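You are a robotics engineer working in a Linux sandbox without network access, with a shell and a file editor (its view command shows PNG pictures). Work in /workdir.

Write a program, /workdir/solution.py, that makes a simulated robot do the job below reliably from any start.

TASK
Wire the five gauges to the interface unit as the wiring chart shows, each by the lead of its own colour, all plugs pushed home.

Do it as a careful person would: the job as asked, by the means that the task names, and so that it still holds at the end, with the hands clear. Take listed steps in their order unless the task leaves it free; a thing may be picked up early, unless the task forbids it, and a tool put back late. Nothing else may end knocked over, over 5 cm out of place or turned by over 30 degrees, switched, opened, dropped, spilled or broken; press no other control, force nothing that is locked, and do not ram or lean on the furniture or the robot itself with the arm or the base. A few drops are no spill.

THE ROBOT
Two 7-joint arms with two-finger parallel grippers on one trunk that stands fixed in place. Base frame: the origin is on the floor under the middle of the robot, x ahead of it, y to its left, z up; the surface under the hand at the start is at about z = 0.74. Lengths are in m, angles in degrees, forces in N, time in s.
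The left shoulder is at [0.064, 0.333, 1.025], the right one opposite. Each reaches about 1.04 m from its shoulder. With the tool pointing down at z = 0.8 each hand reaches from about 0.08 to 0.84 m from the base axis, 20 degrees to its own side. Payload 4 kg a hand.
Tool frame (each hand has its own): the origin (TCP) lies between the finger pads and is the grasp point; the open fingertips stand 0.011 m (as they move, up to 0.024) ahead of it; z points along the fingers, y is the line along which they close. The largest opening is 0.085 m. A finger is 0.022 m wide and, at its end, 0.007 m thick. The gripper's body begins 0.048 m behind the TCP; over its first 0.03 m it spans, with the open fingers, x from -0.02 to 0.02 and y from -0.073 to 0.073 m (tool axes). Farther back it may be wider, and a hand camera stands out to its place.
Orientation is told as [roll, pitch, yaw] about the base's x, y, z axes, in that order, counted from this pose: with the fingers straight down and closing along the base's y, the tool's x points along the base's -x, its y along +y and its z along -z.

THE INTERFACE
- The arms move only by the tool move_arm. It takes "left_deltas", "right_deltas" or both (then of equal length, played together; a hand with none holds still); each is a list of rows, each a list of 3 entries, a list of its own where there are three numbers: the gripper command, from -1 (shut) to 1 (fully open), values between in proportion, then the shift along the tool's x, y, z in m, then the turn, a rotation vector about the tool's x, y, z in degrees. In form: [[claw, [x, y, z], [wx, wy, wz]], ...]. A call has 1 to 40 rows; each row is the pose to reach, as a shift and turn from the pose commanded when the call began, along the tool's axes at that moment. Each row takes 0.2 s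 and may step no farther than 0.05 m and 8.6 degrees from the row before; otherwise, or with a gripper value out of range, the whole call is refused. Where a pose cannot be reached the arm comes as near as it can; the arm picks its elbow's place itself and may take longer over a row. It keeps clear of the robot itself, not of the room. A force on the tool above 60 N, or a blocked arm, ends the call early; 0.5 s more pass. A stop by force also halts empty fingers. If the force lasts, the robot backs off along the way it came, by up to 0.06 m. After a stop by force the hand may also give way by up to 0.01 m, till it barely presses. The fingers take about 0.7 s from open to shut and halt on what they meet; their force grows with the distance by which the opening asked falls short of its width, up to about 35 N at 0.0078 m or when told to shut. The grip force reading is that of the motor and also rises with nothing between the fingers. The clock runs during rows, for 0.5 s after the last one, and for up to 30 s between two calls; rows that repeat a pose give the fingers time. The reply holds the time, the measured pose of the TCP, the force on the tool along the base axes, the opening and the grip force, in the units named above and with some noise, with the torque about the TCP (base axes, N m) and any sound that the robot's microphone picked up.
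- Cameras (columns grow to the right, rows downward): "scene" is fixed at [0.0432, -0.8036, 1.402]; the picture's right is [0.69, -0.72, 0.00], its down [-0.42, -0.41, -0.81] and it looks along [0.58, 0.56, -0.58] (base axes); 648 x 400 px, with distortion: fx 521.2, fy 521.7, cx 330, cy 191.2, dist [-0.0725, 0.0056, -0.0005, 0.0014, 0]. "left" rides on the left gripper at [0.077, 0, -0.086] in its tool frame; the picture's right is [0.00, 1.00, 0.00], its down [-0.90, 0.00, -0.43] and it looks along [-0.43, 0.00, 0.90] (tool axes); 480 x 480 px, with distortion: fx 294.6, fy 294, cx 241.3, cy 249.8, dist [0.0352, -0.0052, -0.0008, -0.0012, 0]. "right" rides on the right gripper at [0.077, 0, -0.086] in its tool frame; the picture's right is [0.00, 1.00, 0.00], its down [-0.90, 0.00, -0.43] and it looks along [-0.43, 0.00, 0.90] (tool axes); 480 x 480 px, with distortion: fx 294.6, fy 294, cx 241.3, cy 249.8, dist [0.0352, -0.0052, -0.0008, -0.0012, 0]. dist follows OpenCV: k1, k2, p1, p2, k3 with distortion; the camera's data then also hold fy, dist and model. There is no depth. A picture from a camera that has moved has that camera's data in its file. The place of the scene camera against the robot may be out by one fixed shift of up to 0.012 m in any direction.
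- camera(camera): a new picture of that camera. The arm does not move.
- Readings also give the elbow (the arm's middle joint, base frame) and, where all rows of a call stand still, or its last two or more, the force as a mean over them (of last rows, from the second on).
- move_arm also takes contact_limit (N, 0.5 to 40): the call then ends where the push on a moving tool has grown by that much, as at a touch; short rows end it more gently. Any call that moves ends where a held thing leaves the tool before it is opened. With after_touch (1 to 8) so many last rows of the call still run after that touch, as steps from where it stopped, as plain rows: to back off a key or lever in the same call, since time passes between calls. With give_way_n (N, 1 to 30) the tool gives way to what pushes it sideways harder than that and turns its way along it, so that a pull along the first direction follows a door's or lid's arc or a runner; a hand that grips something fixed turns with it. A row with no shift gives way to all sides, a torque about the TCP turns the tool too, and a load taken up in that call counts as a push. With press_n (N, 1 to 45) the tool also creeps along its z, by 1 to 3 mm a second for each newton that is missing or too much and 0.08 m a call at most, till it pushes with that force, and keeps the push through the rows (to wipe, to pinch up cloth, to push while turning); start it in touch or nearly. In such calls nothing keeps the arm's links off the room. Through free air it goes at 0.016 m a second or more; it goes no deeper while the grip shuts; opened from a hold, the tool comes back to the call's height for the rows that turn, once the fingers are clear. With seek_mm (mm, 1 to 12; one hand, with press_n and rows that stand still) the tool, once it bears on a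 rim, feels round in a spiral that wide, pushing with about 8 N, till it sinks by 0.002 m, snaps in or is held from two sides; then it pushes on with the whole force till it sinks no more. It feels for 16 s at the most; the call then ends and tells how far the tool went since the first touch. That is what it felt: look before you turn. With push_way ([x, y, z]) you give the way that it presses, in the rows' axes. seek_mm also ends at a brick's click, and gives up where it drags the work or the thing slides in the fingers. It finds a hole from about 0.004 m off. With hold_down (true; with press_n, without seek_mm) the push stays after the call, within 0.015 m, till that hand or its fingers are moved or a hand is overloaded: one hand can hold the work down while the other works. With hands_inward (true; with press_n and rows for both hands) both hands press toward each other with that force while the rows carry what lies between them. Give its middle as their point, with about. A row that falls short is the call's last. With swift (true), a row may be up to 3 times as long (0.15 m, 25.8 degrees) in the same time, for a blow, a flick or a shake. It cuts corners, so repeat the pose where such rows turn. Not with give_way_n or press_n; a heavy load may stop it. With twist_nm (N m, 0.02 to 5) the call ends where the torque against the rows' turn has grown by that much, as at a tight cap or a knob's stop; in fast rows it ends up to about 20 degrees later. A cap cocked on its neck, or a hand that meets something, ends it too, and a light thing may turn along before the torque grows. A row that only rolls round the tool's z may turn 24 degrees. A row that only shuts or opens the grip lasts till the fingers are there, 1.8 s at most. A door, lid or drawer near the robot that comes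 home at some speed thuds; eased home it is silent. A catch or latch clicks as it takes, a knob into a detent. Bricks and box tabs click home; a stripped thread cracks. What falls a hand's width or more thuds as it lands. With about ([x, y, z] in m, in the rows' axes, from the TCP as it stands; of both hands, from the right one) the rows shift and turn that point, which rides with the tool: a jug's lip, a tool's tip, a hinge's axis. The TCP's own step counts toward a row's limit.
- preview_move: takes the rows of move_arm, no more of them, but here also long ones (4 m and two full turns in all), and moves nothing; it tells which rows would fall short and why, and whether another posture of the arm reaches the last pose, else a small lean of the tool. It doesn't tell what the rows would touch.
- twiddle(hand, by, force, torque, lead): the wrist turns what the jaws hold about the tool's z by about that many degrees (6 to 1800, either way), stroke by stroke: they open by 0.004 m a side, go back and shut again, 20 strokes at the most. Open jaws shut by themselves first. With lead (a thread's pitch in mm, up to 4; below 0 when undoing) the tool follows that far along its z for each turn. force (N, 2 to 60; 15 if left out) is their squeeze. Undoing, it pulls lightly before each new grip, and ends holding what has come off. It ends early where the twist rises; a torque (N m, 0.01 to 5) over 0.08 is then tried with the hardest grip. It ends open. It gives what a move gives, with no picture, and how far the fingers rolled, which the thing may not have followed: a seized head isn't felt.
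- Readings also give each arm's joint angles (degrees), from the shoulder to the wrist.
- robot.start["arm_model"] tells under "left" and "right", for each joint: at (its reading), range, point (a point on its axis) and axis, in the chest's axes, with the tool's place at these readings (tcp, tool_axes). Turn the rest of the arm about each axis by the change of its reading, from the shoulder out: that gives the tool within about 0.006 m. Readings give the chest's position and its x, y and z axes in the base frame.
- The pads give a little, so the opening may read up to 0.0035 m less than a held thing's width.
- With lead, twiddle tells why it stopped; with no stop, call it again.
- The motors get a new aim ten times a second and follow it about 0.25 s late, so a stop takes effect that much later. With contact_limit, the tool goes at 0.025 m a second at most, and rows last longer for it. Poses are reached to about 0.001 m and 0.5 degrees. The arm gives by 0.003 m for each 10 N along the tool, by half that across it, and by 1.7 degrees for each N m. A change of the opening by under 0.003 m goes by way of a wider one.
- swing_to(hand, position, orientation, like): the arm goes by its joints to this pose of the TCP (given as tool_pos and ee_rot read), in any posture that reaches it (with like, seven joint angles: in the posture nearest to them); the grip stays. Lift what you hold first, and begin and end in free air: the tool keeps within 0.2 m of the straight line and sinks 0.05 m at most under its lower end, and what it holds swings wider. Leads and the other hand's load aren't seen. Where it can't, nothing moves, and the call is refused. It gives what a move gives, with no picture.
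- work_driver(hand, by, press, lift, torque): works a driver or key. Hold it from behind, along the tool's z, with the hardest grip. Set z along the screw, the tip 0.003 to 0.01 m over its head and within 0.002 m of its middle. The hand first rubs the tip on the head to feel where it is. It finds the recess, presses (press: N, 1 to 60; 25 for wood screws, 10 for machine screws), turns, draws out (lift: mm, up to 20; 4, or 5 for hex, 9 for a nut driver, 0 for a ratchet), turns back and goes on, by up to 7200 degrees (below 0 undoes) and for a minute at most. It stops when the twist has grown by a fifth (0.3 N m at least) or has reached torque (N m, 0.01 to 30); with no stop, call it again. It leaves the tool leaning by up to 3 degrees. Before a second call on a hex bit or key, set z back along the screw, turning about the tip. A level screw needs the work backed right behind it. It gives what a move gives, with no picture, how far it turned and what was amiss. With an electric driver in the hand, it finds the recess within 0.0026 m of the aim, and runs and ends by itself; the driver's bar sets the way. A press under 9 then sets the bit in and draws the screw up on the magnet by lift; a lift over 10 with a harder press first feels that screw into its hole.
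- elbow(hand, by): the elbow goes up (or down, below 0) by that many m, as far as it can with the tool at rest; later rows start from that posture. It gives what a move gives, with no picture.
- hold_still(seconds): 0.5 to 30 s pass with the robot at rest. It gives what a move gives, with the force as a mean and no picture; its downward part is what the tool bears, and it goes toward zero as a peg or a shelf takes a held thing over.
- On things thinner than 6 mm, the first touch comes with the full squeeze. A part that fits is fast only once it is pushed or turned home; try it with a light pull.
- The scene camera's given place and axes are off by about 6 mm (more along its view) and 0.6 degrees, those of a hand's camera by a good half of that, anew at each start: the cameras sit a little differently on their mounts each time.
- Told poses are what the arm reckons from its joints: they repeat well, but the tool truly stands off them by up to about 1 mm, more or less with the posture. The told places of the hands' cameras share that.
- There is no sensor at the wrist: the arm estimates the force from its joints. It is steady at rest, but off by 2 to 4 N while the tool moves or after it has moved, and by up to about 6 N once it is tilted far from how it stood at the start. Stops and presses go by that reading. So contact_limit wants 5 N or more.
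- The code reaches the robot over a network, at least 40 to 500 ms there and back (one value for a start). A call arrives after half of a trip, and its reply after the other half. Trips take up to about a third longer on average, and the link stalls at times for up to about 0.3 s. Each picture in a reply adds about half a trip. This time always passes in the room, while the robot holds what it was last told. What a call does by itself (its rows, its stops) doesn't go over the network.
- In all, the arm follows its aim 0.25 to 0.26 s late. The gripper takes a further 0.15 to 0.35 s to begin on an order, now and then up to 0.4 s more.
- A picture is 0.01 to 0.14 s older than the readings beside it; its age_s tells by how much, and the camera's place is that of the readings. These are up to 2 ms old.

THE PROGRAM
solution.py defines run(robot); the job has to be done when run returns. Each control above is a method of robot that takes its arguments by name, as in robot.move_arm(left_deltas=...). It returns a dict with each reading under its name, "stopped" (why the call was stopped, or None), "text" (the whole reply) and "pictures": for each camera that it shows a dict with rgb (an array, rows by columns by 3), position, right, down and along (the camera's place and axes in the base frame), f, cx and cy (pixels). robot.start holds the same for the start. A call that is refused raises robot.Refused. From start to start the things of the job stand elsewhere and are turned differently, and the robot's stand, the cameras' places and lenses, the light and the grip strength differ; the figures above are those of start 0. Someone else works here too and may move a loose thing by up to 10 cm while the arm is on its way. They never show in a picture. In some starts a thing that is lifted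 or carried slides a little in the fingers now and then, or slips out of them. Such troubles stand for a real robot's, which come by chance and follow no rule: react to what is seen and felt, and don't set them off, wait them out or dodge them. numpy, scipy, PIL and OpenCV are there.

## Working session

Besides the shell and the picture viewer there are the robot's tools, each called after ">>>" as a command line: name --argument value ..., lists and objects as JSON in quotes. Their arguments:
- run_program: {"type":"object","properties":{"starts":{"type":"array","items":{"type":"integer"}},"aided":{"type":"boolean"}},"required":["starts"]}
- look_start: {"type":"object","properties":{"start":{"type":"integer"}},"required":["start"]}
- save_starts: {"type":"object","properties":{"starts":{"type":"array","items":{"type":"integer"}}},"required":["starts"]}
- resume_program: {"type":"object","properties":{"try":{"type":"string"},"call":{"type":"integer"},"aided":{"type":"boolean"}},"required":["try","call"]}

Start 0 reads:
time: 0.0
left_tool_pos: [0.3752, -0.0191, 1.1158]
left_ee_rot: [0.0, 0.1, 0.0]
left_wrist_force: [0.0, 0.0, 0.0]
left_ft_torque: [0.0, 0.0, 0.0]
left_opening: 0.0852
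left_gripper_force: 0.1
left_joint angles: [49.9, 21.7, 3.5, 66.5, -1.4, 91.9, 133.3]
left_elbow: [0.165, 0.2139, 1.4149]
right_tool_pos: [0.3832, -0.5119, 1.118]
right_ee_rot: [-0.1, -0.2, 0.1]
right_wrist_force: [0.0, 0.0, 0.0]
right_ft_torque: [0.0, 0.0, 0.0]
right_opening: 0.0852
right_gripper_force: 0.0
right_joint angles: [-0.3, 7.9, 34.8, 85.9, -4.5, 87.4, -144.9]
right_elbow: [0.121, -0.337, 1.441]
chest position: [0.0, 0.0, 1.0247]
chest axes: [[1.0, 0.0, 0.0], [0.0, 1.0, 0.0], [0.0, 0.0, 1.0]]
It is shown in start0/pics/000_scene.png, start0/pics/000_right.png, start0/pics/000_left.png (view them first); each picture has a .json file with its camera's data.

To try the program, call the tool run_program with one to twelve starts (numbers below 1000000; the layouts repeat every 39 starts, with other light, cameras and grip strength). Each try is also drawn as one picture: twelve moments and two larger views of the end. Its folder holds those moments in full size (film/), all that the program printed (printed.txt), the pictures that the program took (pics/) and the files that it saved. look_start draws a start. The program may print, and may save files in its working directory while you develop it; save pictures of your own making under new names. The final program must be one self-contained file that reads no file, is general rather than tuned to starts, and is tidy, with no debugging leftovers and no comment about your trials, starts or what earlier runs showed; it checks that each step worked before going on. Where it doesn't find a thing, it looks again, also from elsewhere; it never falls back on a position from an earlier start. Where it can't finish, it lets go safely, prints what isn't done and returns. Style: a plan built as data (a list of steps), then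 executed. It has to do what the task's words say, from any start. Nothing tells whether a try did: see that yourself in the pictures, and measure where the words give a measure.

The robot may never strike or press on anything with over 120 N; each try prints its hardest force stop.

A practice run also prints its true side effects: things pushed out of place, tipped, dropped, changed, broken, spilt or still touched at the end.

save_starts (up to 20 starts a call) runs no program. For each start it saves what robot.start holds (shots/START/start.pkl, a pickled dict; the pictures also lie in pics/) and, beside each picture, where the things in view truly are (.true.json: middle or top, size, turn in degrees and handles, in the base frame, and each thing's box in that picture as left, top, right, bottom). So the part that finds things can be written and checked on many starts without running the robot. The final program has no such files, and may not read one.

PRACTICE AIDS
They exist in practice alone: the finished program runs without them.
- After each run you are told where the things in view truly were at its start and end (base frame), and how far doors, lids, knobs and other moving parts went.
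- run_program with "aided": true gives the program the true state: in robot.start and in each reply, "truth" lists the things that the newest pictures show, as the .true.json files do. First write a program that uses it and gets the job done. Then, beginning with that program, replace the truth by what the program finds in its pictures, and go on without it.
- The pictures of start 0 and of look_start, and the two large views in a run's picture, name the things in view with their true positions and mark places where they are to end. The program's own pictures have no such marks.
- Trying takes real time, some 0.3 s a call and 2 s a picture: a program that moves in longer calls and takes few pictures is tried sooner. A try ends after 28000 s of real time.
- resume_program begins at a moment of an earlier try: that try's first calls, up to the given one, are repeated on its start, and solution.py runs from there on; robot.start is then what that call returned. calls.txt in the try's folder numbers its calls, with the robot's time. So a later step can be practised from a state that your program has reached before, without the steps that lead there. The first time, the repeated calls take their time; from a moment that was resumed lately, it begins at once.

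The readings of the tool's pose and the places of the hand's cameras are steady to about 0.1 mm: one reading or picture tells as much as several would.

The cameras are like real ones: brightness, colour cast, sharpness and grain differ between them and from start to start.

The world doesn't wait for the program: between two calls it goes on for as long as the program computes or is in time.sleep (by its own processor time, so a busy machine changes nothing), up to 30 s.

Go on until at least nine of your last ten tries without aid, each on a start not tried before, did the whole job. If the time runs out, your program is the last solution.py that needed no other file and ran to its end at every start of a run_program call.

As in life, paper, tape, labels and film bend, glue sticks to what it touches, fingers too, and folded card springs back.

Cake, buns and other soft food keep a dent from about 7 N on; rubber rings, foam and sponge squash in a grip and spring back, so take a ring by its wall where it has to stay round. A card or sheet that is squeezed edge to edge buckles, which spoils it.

```bash
cd /workdir; ls -laR . | head -60; cat start0/pics/*.json; nproc; free -g; python3 -V
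```

```text
.:
total 16
drwxr-xr-x  4 agent agent 4096 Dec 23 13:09 .
drwxr-xr-x 22 root  root  4096 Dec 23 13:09 ..
drwxr-xr-x  2 agent agent 4096 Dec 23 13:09 pics
drwxr-xr-x  3 agent agent 4096 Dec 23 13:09 start0

./pics:
total 8
drwxr-xr-x 2 agent agent 4096 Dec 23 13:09 .
drwxr-xr-x 4 agent agent 4096 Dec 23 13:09 ..

./start0:
total 12
drwxr-xr-x 3 agent agent 4096 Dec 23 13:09 .
drwxr-xr-x 4 agent agent 4096 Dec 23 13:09 ..
drwxr-xr-x 2 agent agent 4096 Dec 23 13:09 pics

./start0/pics:
total 1020
drwxr-xr-x 2 agent agent   4096 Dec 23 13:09 .
drwxr-xr-x 3 agent agent   4096 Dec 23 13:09 ..
-rw-r--r-- 1 agent agent    274 Jan  1  1970 000_left.json
-rw-r--r-- 1 agent agent 315171 Jan  1  1970 000_left.png
-rw-r--r-- 1 agent agent    276 Jan  1  1970 000_right.json
-rw-r--r-- 1 agent agent 304012 Jan  1  1970 000_right.png
-rw-r--r-- 1 agent agent    274 Jan  1  1970 000_scene.json
-rw-r--r-- 1 agent agent 399925 Jan  1  1970 000_scene.png
{"position": [0.2981, -0.0196, 1.2027], "right": [-0.0008, 1.0, -0.001], "down": [0.904, 0.0012, 0.4276], "along": [0.4276, -0.0006, -0.904], "f": 294.6, "cx": 241.3, "cy": 249.8, "fy": 294.0, "dist": [0.0352, -0.0052, -0.0008, -0.0012, 0], "model": "radial", "age_s": 0.03}{"position": [0.3055, -0.512, 1.2036], "right": [-0.0016, 1.0, -0.0019], "down": [0.9018, 0.0023, 0.4322], "along": [0.4322, -0.001, -0.9018], "f": 294.6, "cx": 241.3, "cy": 249.8, "fy": 294.0, "dist": [0.0352, -0.0052, -0.0008, -0.0012, 0], "model": "radial", "age_s": 0.049}{"position": [0.0432, -0.8036, 1.402], "right": [0.694, -0.72, 0.0], "down": [-0.4203, -0.4051, -0.8119], "along": [0.5846, 0.5635, -0.5837], "f": 521.2, "cx": 330.0, "cy": 191.2, "fy": 521.7, "dist": [-0.0725, 0.0056, -0.0005, 0.0014, 0], "model": "radial", "age_s": 0.047}2
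               total        used        free      shared  buff/cache   available
Mem:               3           0           3           0           0           3
Swap:              0           0           0
Python 3.13.15
```

View /workdir/start0/pics/000_scene.png

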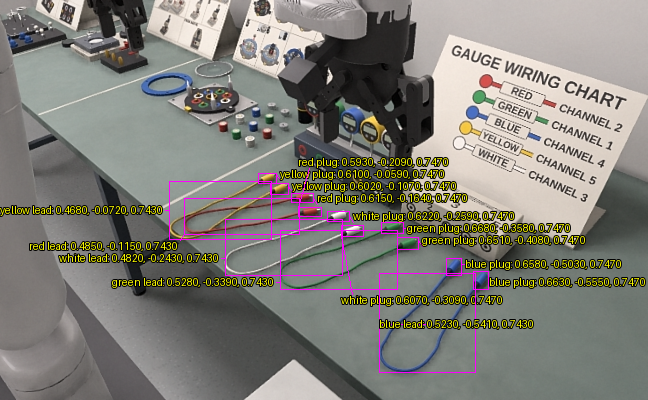

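View /workdir/start0/pics/000_right.png

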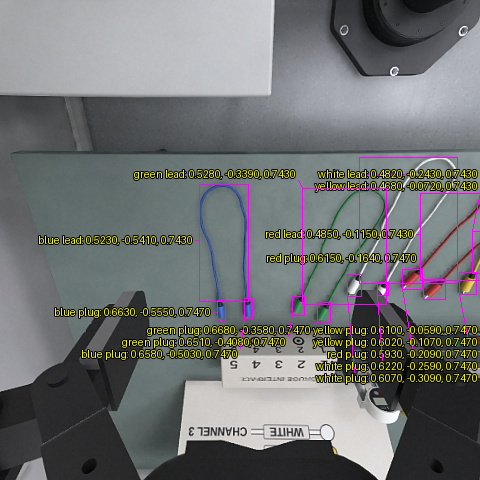

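View /workdir/start0/pics/000_left.png

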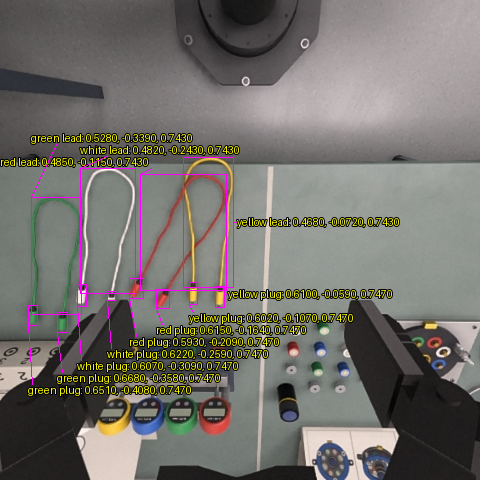

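>>> save_starts --starts '[0,1,2,3,4,5,6,7,8,9,10,11,12,13,14,15,16,17,18,19]'

```text
shots/0: start.pkl, pics/000_scene.true.json, pics/000_right.true.json, pics/000_left.true.json
shots/1: start.pkl, pics/000_scene.true.json, pics/000_right.true.json, pics/000_left.true.json
shots/2: start.pkl, pics/000_scene.true.json, pics/000_right.true.json, pics/000_left.true.json
shots/3: start.pkl, pics/000_scene.true.json, pics/000_right.true.json, pics/000_left.true.json
shots/4: start.pkl, pics/000_scene.true.json, pics/000_right.true.json, pics/000_left.true.json
shots/5: start.pkl, pics/000_scene.true.json, pics/000_right.true.json, pics/000_left.true.json
shots/6: start.pkl, pics/000_scene.true.json, pics/000_right.true.json, pics/000_left.true.json
shots/7: start.pkl, pics/000_scene.true.json, pics/000_right.true.json, pics/000_left.true.json
shots/8: start.pkl, pics/000_scene.true.json, pics/000_right.true.json, pics/000_left.true.json
shots/9: start.pkl, pics/000_scene.true.json, pics/000_right.true.json, pics/000_left.true.json
shots/10: start.pkl, pics/000_scene.true.json, pics/000_right.true.json, pics/000_left.true.json
shots/11: start.pkl, pics/000_scene.true.json, pics/000_right.true.json, pics/000_left.true.json
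shots/12: start.pkl, pics/000_scene.true.json, pics/000_right.true.json, pics/000_left.true.json
shots/13: start.pkl, pics/000_scene.true.json, pics/000_right.true.json, pics/000_left.true.json
shots/14: start.pkl, pics/000_scene.true.json, pics/000_right.true.json, pics/000_left.true.json
shots/15: start.pkl, pics/000_scene.true.json, pics/000_right.true.json, pics/000_left.true.json
shots/16: start.pkl, pics/000_scene.true.json, pics/000_right.true.json, pics/000_left.true.json
shots/17: start.pkl, pics/000_scene.true.json, pics/000_right.true.json, pics/000_left.true.json
shots/18: start.pkl, pics/000_scene.true.json, pics/000_right.true.json, pics/000_left.true.json
shots/19: start.pkl, pics/000_scene.true.json, pics/000_right.true.json, pics/000_left.true.json
```

>>> look_start --start 1

```text
time: 0.0
left_tool_pos: [0.3757, -0.0213, 1.0319]
left_ee_rot: [0.0, 0.0, 0.0]
left_wrist_force: [0.0, 0.0, 0.0]
left_ft_torque: [0.0, 0.0, 0.0]
left_opening: 0.0851
left_gripper_force: 0.0
left_joint angles: [51.9, 23.1, 6.0, 79.8, -2.4, 77.1, 134.2]
left_elbow: [0.1669, 0.2029, 1.4109]
right_tool_pos: [0.5196, -0.5444, 1.0143]
right_ee_rot: [0.0, -0.1, 0.1]
right_wrist_force: [0.0, 0.0, 0.0]
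right_ft_torque: [0.0, 0.0, 0.0]
right_opening: 0.0851
right_gripper_force: 0.0
right_joint angles: [-0.3, 32.2, 43.6, 75.8, -21.9, 80.3, -137.0]
right_elbow: [0.2879, -0.3381, 1.3781]
chest position: [-0.0001, 0.0, 1.0249]
chest axes: [[1.0, 0.0004, 0.0], [-0.0004, 1.0, 0.0], [0.0, 0.0, 1.0]]
pictures: runs/002_start1/pics/000_scene.png, runs/002_start1/pics/000_right.png, runs/002_start1/pics/000_left.png
```

```bash
cd /workdir; ls shots/0 shots/0/pics; cat shots/0/pics/000_scene.true.json; echo; python3 -c "
import pickle
d=pickle.load(open('shots/0/start.pkl','rb'))
for k,v in d.items():
    if k!='pictures': print(k,v)
for k,v in d['pictures'].items(): print(k,{a:b for a,b in v.items() if a!='rgb'})
"; pip list 2>/dev/null; fc-list | head -30
```

```text
shots/0:
pics
start.pkl

shots/0/pics:
000_left.json
000_left.png
000_left.true.json
000_right.json
000_right.png
000_right.true.json
000_scene.json
000_scene.png
000_scene.true.json
{"time_s": 0.0, "things": [{"name": "yellow lead", "centre": [0.468, -0.072, 0.743], "corners": [[0.375, -0.09, 0.742], [0.581, -0.105, 0.748], [0.589, -0.056, 0.747], [0.374, -0.042, 0.742]], "top_z": 0.748, "box": [169, 181, 271, 239]}, {"name": "yellow plug", "centre": [0.61, -0.059, 0.747], "size": [0.014, 0.014, 0.046], "yaw": -96.0, "tilt": 90, "foot_top_z": [0.74, 0.754], "box": [258, 173, 276, 183]}, {"name": "yellow plug", "centre": [0.602, -0.107, 0.747], "size": [0.014, 0.014, 0.046], "yaw": -96.0, "tilt": 89, "foot_top_z": [0.739, 0.755], "box": [270, 183, 288, 194]}, {"name": "red lead", "centre": [0.485, -0.115, 0.743], "corners": [[0.391, -0.086, 0.746], [0.574, -0.198, 0.747], [0.597, -0.153, 0.747], [0.414, -0.046, 0.742]], "top_z": 0.747, "box": [184, 198, 299, 234]}, {"name": "red plug", "centre": [0.615, -0.164, 0.747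], "size": [0.014, 0.014, 0.046], "yaw": -121.0, "tilt": 90, "foot_top_z": [0.739, 0.755], "box": [291, 193, 313, 202]}, {"name": "red plug", "centre": [0.593, -0.209, 0.747], "size": [0.014, 0.014, 0.046], "yaw": -120.0, "tilt": 90, "foot_top_z": [0.739, 0.755], "box": [298, 207, 321, 216]}, {"name": "white lead", "centre": [0.482, -0.243, 0.743], "corners": [[0.386, -0.235, 0.742], [0.586, -0.303, 0.747], [0.601, -0.253, 0.747], [0.401, -0.19, 0.742]], "top_z": 0.747, "box": [225, 219, 342, 275]}, {"name": "white plug", "centre": [0.622, -0.259, 0.747], "size": [0.014, 0.014, 0.046], "yaw": -107.0, "tilt": 90, "foot_top_z": [0.74, 0.754], "box": [327, 211, 349, 221]}, {"name": "white plug", "centre": [0.607, -0.309, 0.747], "size": [0.014, 0.014, 0.046], "yaw": -107.0, "tilt": 90, "foot_top_z": [0.74, 0.754], "box": [341, 225, 363, 236]}, {"name": "green lead", "centre": [0.528, -0.339, 0.743], "corners": [[0.433, -0.33, 0.742], [0.631, -0.401, 0.747], [0.647, -0.352, 0.747], [0.448, -0.285, 0.742]], "top_z": 0.747, "box": [280, 230, 397, 289]}, {"name": "green plug", "centre": [0.668, -0.358, 0.747], "size": [0.014, 0.014, 0.046], "yaw": -108.0, "tilt": 90, "foot_top_z": [0.74, 0.754], "box": [381, 222, 403, 233]}, {"name": "green plug", "centre": [0.651, -0.408, 0.747], "size": [0.014, 0.014, 0.046], "yaw": -108.0, "tilt": 90, "foot_top_z": [0.74, 0.754], "box": [397, 237, 418, 249]}, {"name": "blue lead", "centre": [0.523, -0.541, 0.743], "corners": [[0.427, -0.528, 0.742], [0.435, -0.572, 0.742], [0.642, -0.557, 0.747], [0.637, -0.505, 0.747]], "top_z": 0.747, "box": [379, 273, 475, 372]}, {"name": "blue plug", "centre": [0.658, -0.503, 0.747], "size": [0.014, 0.014, 0.046], "yaw": -85.0, "tilt": 90, "foot_top_z": [0.74, 0.754], "box": [446, 258, 461, 275]}, {"name":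 "blue plug", "centre": [0.663, -0.555, 0.747], "size": [0.014, 0.014, 0.046], "yaw": -85.0, "tilt": 90, "foot_top_z": [0.74, 0.754], "box": [473, 271, 488, 289]}]}
stopped None
text time: 0.0
left_tool_pos: [0.3752, -0.0191, 1.1158]
left_ee_rot: [0.0, 0.1, 0.0]
left_wrist_force: [0.0, 0.0, 0.0]
left_ft_torque: [0.0, 0.0, 0.0]
left_opening: 0.0852
left_gripper_force: 0.1
left_joint angles: [49.9, 21.7, 3.5, 66.5, -1.4, 91.9, 133.3]
left_elbow: [0.165, 0.2139, 1.4149]
right_tool_pos: [0.3832, -0.5119, 1.118]
right_ee_rot: [-0.1, -0.2, 0.1]
right_wrist_force: [0.0, 0.0, 0.0]
right_ft_torque: [0.0, 0.0, 0.0]
right_opening: 0.0852
right_gripper_force: 0.0
right_joint angles: [-0.3, 7.9, 34.8, 85.9, -4.5, 87.4, -144.9]
right_elbow: [0.121, -0.337, 1.441]
chest position: [0.0, 0.0, 1.0247]
chest axes: [[1.0, 0.0, 0.0], [0.0, 1.0, 0.0], [0.0, 0.0, 1.0]]
time 0.0
left_tool_pos [0.3752, -0.0191, 1.1158]
left_ee_rot [0.0, 0.1, 0.0]
left_wrist_force [0.0, 0.0, 0.0]
left_ft_torque [0.0, 0.0, 0.0]
left_opening 0.0852
left_gripper_force 0.1
left_joint angles [49.9, 21.7, 3.5, 66.5, -1.4, 91.9, 133.3]
left_elbow [0.165, 0.2139, 1.4149]
right_tool_pos [0.3832, -0.5119, 1.118]
right_ee_rot [-0.1, -0.2, 0.1]
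right_wrist_force [0.0, 0.0, 0.0]
right_ft_torque [0.0, 0.0, 0.0]
right_opening 0.0852
right_gripper_force 0.0
right_joint angles [-0.3, 7.9, 34.8, 85.9, -4.5, 87.4, -144.9]
right_elbow [0.121, -0.337, 1.441]
chest position [0.0, 0.0, 1.0247]
chest axes [[1.0, 0.0, 0.0], [0.0, 1.0, 0.0], [0.0, 0.0, 1.0]]
arm_model {'left': {'at': [49.85, 21.74, 3.54, 66.48, -1.41, 91.86, 133.35], 'range': [[-175.0, 175.0], [-126.0, 126.0], [-175.0, 175.0], [2.0, 145.0], [-175.0, 175.0], [-117.0, 117.0], [-175.0, 175.0]], 'point': [[0.06, 0.33, -0.1284], [0.0641, 0.3335, 0.0], [0.1192, 0.278, 0.1954], [0.1648, 0.2141, 0.3907], [0.3033, 0.0583, 0.3971], [0.3759, -0.0188, 0.4005], [0.3755, -0.019, 0.233]], 'axis': [[0.0, 0.0, -1.0], [0.7644, 0.6448, 0.0], [0.2388, -0.2831, 0.9289], [0.726, 0.6873, 0.0228], [0.6867, -0.7263, 0.0317], [0.7267, 0.687, -0.0017], [-0.0018, -0.0006, -1.0]], 'slides': [False, False, False, False, False, False, False], 'tcp': [0.3753, -0.0191, 0.091], 'tool_axes': [[-1.0, -0.0007, 0.0018], [-0.0007, 1.0, -0.0006], [-0.0018, -0.0006, -1.0]]}, 'right': {'at': [-0.31, 7.86, 34.78, 85.91, -4.52, 87.42, -144.88], 'range': [[-175.0, 175.0], [-126.0, 126.0], [-175.0, 175.0], [2.0, 145.0], [-175.0, 175.0], [-117.0, 117.0], [-175.0, 175.0]], 'point': [[0.06, -0.33, -0.1284], [0.06, -0.3354, 0.0], [0.0887, -0.3419, 0.2084], [0.1211, -0.3368, 0.4163], [0.2953, -0.4511, 0.4072], [0.3821, -0.5117, 0.4028], [0.3828, -0.5118, 0.2353]], 'axis': [[0.0, 0.0, 1.0], [0.0053, 1.0, 0.0], [-0.1368, 0.0007, -0.9906], [0.5694, 0.8184, -0.078], [-0.8183, 0.5733, 0.0415], [0.5738, 0.819, 0.0007], [-0.0033, 0.0015, 1.0]], 'slides': [False, False, False, False, False, False, False], 'tcp': [0.3832, -0.512, 0.0933], 'tool_axes': [[-1.0, -0.0017, -0.0033], [-0.0017, 1.0, -0.0015], [0.0033, -0.0015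, -1.0]]}}
scene {'position': array([ 0.0432, -0.8036,  1.402 ]), 'right': array([ 0.694, -0.72 ,  0.   ]), 'down': array([-0.4203, -0.4051, -0.8119]), 'along': array([ 0.5846,  0.5635, -0.5837]), 'f': 521.2, 'cx': 330.0, 'cy': 191.2, 'fy': 521.7, 'dist': array([-0.0725,  0.0056, -0.0005,  0.0014,  0.    ]), 'model': 'radial', 'age_s': 0.047}
right {'position': array([ 0.3055, -0.512 ,  1.2036]), 'right': array([-0.0016,  1.    , -0.0019]), 'down': array([0.9018, 0.0023, 0.4322]), 'along': array([ 0.4322, -0.001 , -0.9018]), 'f': 294.6, 'cx': 241.3, 'cy': 249.8, 'fy': 294.0, 'dist': array([ 0.0352, -0.0052, -0.0008, -0.0012,  0.    ]), 'model': 'radial', 'age_s': 0.049}
left {'position': array([ 0.2981, -0.0196,  1.2027]), 'right': array([-8.e-04,  1.e+00, -1.e-03]), 'down': array([0.904 , 0.0012, 0.4276]), 'along': array([ 4.276e-01, -6.000e-04, -9.040e-01]), 'f': 294.6, 'cx': 241.3, 'cy': 249.8, 'fy': 294.0, 'dist': array([ 0.0352, -0.0052, -0.0008, -0.0012,  0.    ]), 'model': 'radial', 'age_s': 0.03}bash: fc-list: command not found
```

>>> save_starts --starts '[20,21,22,23,24,25,26,27,28,29,30,31,32,33,34,35,36,37,38]'

```text
shots/20: start.pkl, pics/000_scene.true.json, pics/000_right.true.json, pics/000_left.true.json
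shots/21: start.pkl, pics/000_scene.true.json, pics/000_right.true.json, pics/000_left.true.json
shots/22: start.pkl, pics/000_scene.true.json, pics/000_right.true.json, pics/000_left.true.json
shots/23: start.pkl, pics/000_scene.true.json, pics/000_right.true.json, pics/000_left.true.json
shots/24: start.pkl, pics/000_scene.true.json, pics/000_right.true.json, pics/000_left.true.json
shots/25: start.pkl, pics/000_scene.true.json, pics/000_right.true.json, pics/000_left.true.json
shots/26: start.pkl, pics/000_scene.true.json, pics/000_right.true.json, pics/000_left.true.json
shots/27: start.pkl, pics/000_scene.true.json, pics/000_right.true.json, pics/000_left.true.json
shots/28: start.pkl, pics/000_scene.true.json, pics/000_right.true.json, pics/000_left.true.json
shots/29: start.pkl, pics/000_scene.true.json, pics/000_right.true.json, pics/000_left.true.json
shots/30: start.pkl, pics/000_scene.true.json, pics/000_right.true.json, pics/000_left.true.json
shots/31: start.pkl, pics/000_scene.true.json, pics/000_right.true.json, pics/000_left.true.json
shots/32: start.pkl, pics/000_scene.true.json, pics/000_right.true.json, pics/000_left.true.json
shots/33: start.pkl, pics/000_scene.true.json, pics/000_right.true.json, pics/000_left.true.json
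shots/34: start.pkl, pics/000_scene.true.json, pics/000_right.true.json, pics/000_left.true.json
shots/35: start.pkl, pics/000_scene.true.json, pics/000_right.true.json, pics/000_left.true.json
shots/36: start.pkl, pics/000_scene.true.json, pics/000_right.true.json, pics/000_left.true.json
shots/37: start.pkl, pics/000_scene.true.json, pics/000_right.true.json, pics/000_left.true.json
shots/38: start.pkl, pics/000_scene.true.json, pics/000_right.true.json, pics/000_left.true.json
```

```bash
cd /workdir; mkdir -p v; python3 -c "
import pickle,numpy as np,json
from PIL import Image
for g in range(0,36,12):
    ims=[pickle.load(open(f'shots/{i}/start.pkl','rb'))['pictures']['scene']['rgb'] for i in range(g,g+12)]
    Image.fromarray(np.vstack([np.hstack(ims[r*3:r*3+3]) for r in range(4)])).save(f'v/scenes{g}.png')
names={}
for i in range(39):
    for c in ['scene','left','right']:
        for t in json.load(open(f'shots/{i}/pics/000_{c}.true.json'))['things']:
            names.setdefault(t['name'],[]).append((i,t))
for k,v in names.items(): print(k,len(v),v[0])
"; python3 -c "
import cv2,scipy,PIL,numpy;print(cv2.__version__,scipy.__version__,PIL.__version__,numpy.__version__)"; find / -iname "*.ttf" -o -iname "*.otf" 2>/dev/null | head; python3 -c "import matplotlib"; python3 -c "import mujoco"
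```

```text
yellow lead 117 (0, {'name': 'yellow lead', 'centre': [0.468, -0.072, 0.743], 'corners': [[0.375, -0.09, 0.742], [0.581, -0.105, 0.748], [0.589, -0.056, 0.747], [0.374, -0.042, 0.742]], 'top_z': 0.748, 'box': [169, 181, 271, 239]})
yellow plug 234 (0, {'name': 'yellow plug', 'centre': [0.61, -0.059, 0.747], 'size': [0.014, 0.014, 0.046], 'yaw': -96.0, 'tilt': 90, 'foot_top_z': [0.74, 0.754], 'box': [258, 173, 276, 183]})
red lead 117 (0, {'name': 'red lead', 'centre': [0.485, -0.115, 0.743], 'corners': [[0.391, -0.086, 0.746], [0.574, -0.198, 0.747], [0.597, -0.153, 0.747], [0.414, -0.046, 0.742]], 'top_z': 0.747, 'box': [184, 198, 299, 234]})
red plug 234 (0, {'name': 'red plug', 'centre': [0.615, -0.164, 0.747], 'size': [0.014, 0.014, 0.046], 'yaw': -121.0, 'tilt': 90, 'foot_top_z': [0.739, 0.755], 'box': [291, 193, 313, 202]})
white lead 117 (0, {'name': 'white lead', 'centre': [0.482, -0.243, 0.743], 'corners': [[0.386, -0.235, 0.742], [0.586, -0.303, 0.747], [0.601, -0.253, 0.747], [0.401, -0.19, 0.742]], 'top_z': 0.747, 'box': [225, 219, 342, 275]})
white plug 234 (0, {'name': 'white plug', 'centre': [0.622, -0.259, 0.747], 'size': [0.014, 0.014, 0.046], 'yaw': -107.0, 'tilt': 90, 'foot_top_z': [0.74, 0.754], 'box': [327, 211, 349, 221]})
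green lead 117 (0, {'name': 'green lead', 'centre': [0.528, -0.339, 0.743], 'corners': [[0.433, -0.33, 0.742], [0.631, -0.401, 0.747], [0.647, -0.352, 0.747], [0.448, -0.285, 0.742]], 'top_z': 0.747, 'box': [280, 230, 397, 289]})
green plug 234 (0, {'name': 'green plug', 'centre': [0.668, -0.358, 0.747], 'size': [0.014, 0.014, 0.046], 'yaw': -108.0, 'tilt': 90, 'foot_top_z': [0.74, 0.754], 'box': [381, 222, 403, 233]})
blue lead 117 (0, {'name': 'blue lead', 'centre': [0.523, -0.541, 0.743], 'corners': [[0.427, -0.528, 0.742], [0.435, -0.572, 0.742], [0.642, -0.557, 0.747], [0.637, -0.505, 0.747]], 'top_z': 0.747, 'box': [379, 273, 475, 372]})
blue plug 234 (0, {'name': 'blue plug', 'centre': [0.658, -0.503, 0.747], 'size': [0.014, 0.014, 0.046], 'yaw': -85.0, 'tilt': 90, 'foot_top_z': [0.74, 0.754], 'box': [446, 258, 461, 275]})
interface unit 21 (1, {'name': 'interface unit', 'centre': [0.74, -0.554, 0.776], 'size': [0.212, 0.084, 0.072], 'yaw': -89.0, 'tilt': 0, 'foot_top_z': [0.74, 0.812], 'box': [366, 160, 456, 232]})
white lamp module 72 (2, {'name': 'white lamp module', 'centre': [0.679, -0.015, 0.75], 'size': [0.022, 0.022, 0.02], 'yaw': 90.0, 'tilt': 0, 'foot_top_z': [0.74, 0.76], 'box': [287, 62, 296, 74]})
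gauge frame 9 (21, {'name': 'gauge frame', 'centre': [0.749, -0.172, 0.819], 'size': [0.28, 0.084, 0.158], 'yaw': -90.0, 'tilt': 0, 'foot_top_z': [0.74, 0.898], 'box': [313, 58, 403, 182]})
4.12.0 1.16.1 12.3.0 2.3.5
  File "<string>", line 1, in <module>
    import matplotlib
ModuleNotFoundError: No module named 'matplotlib'
```

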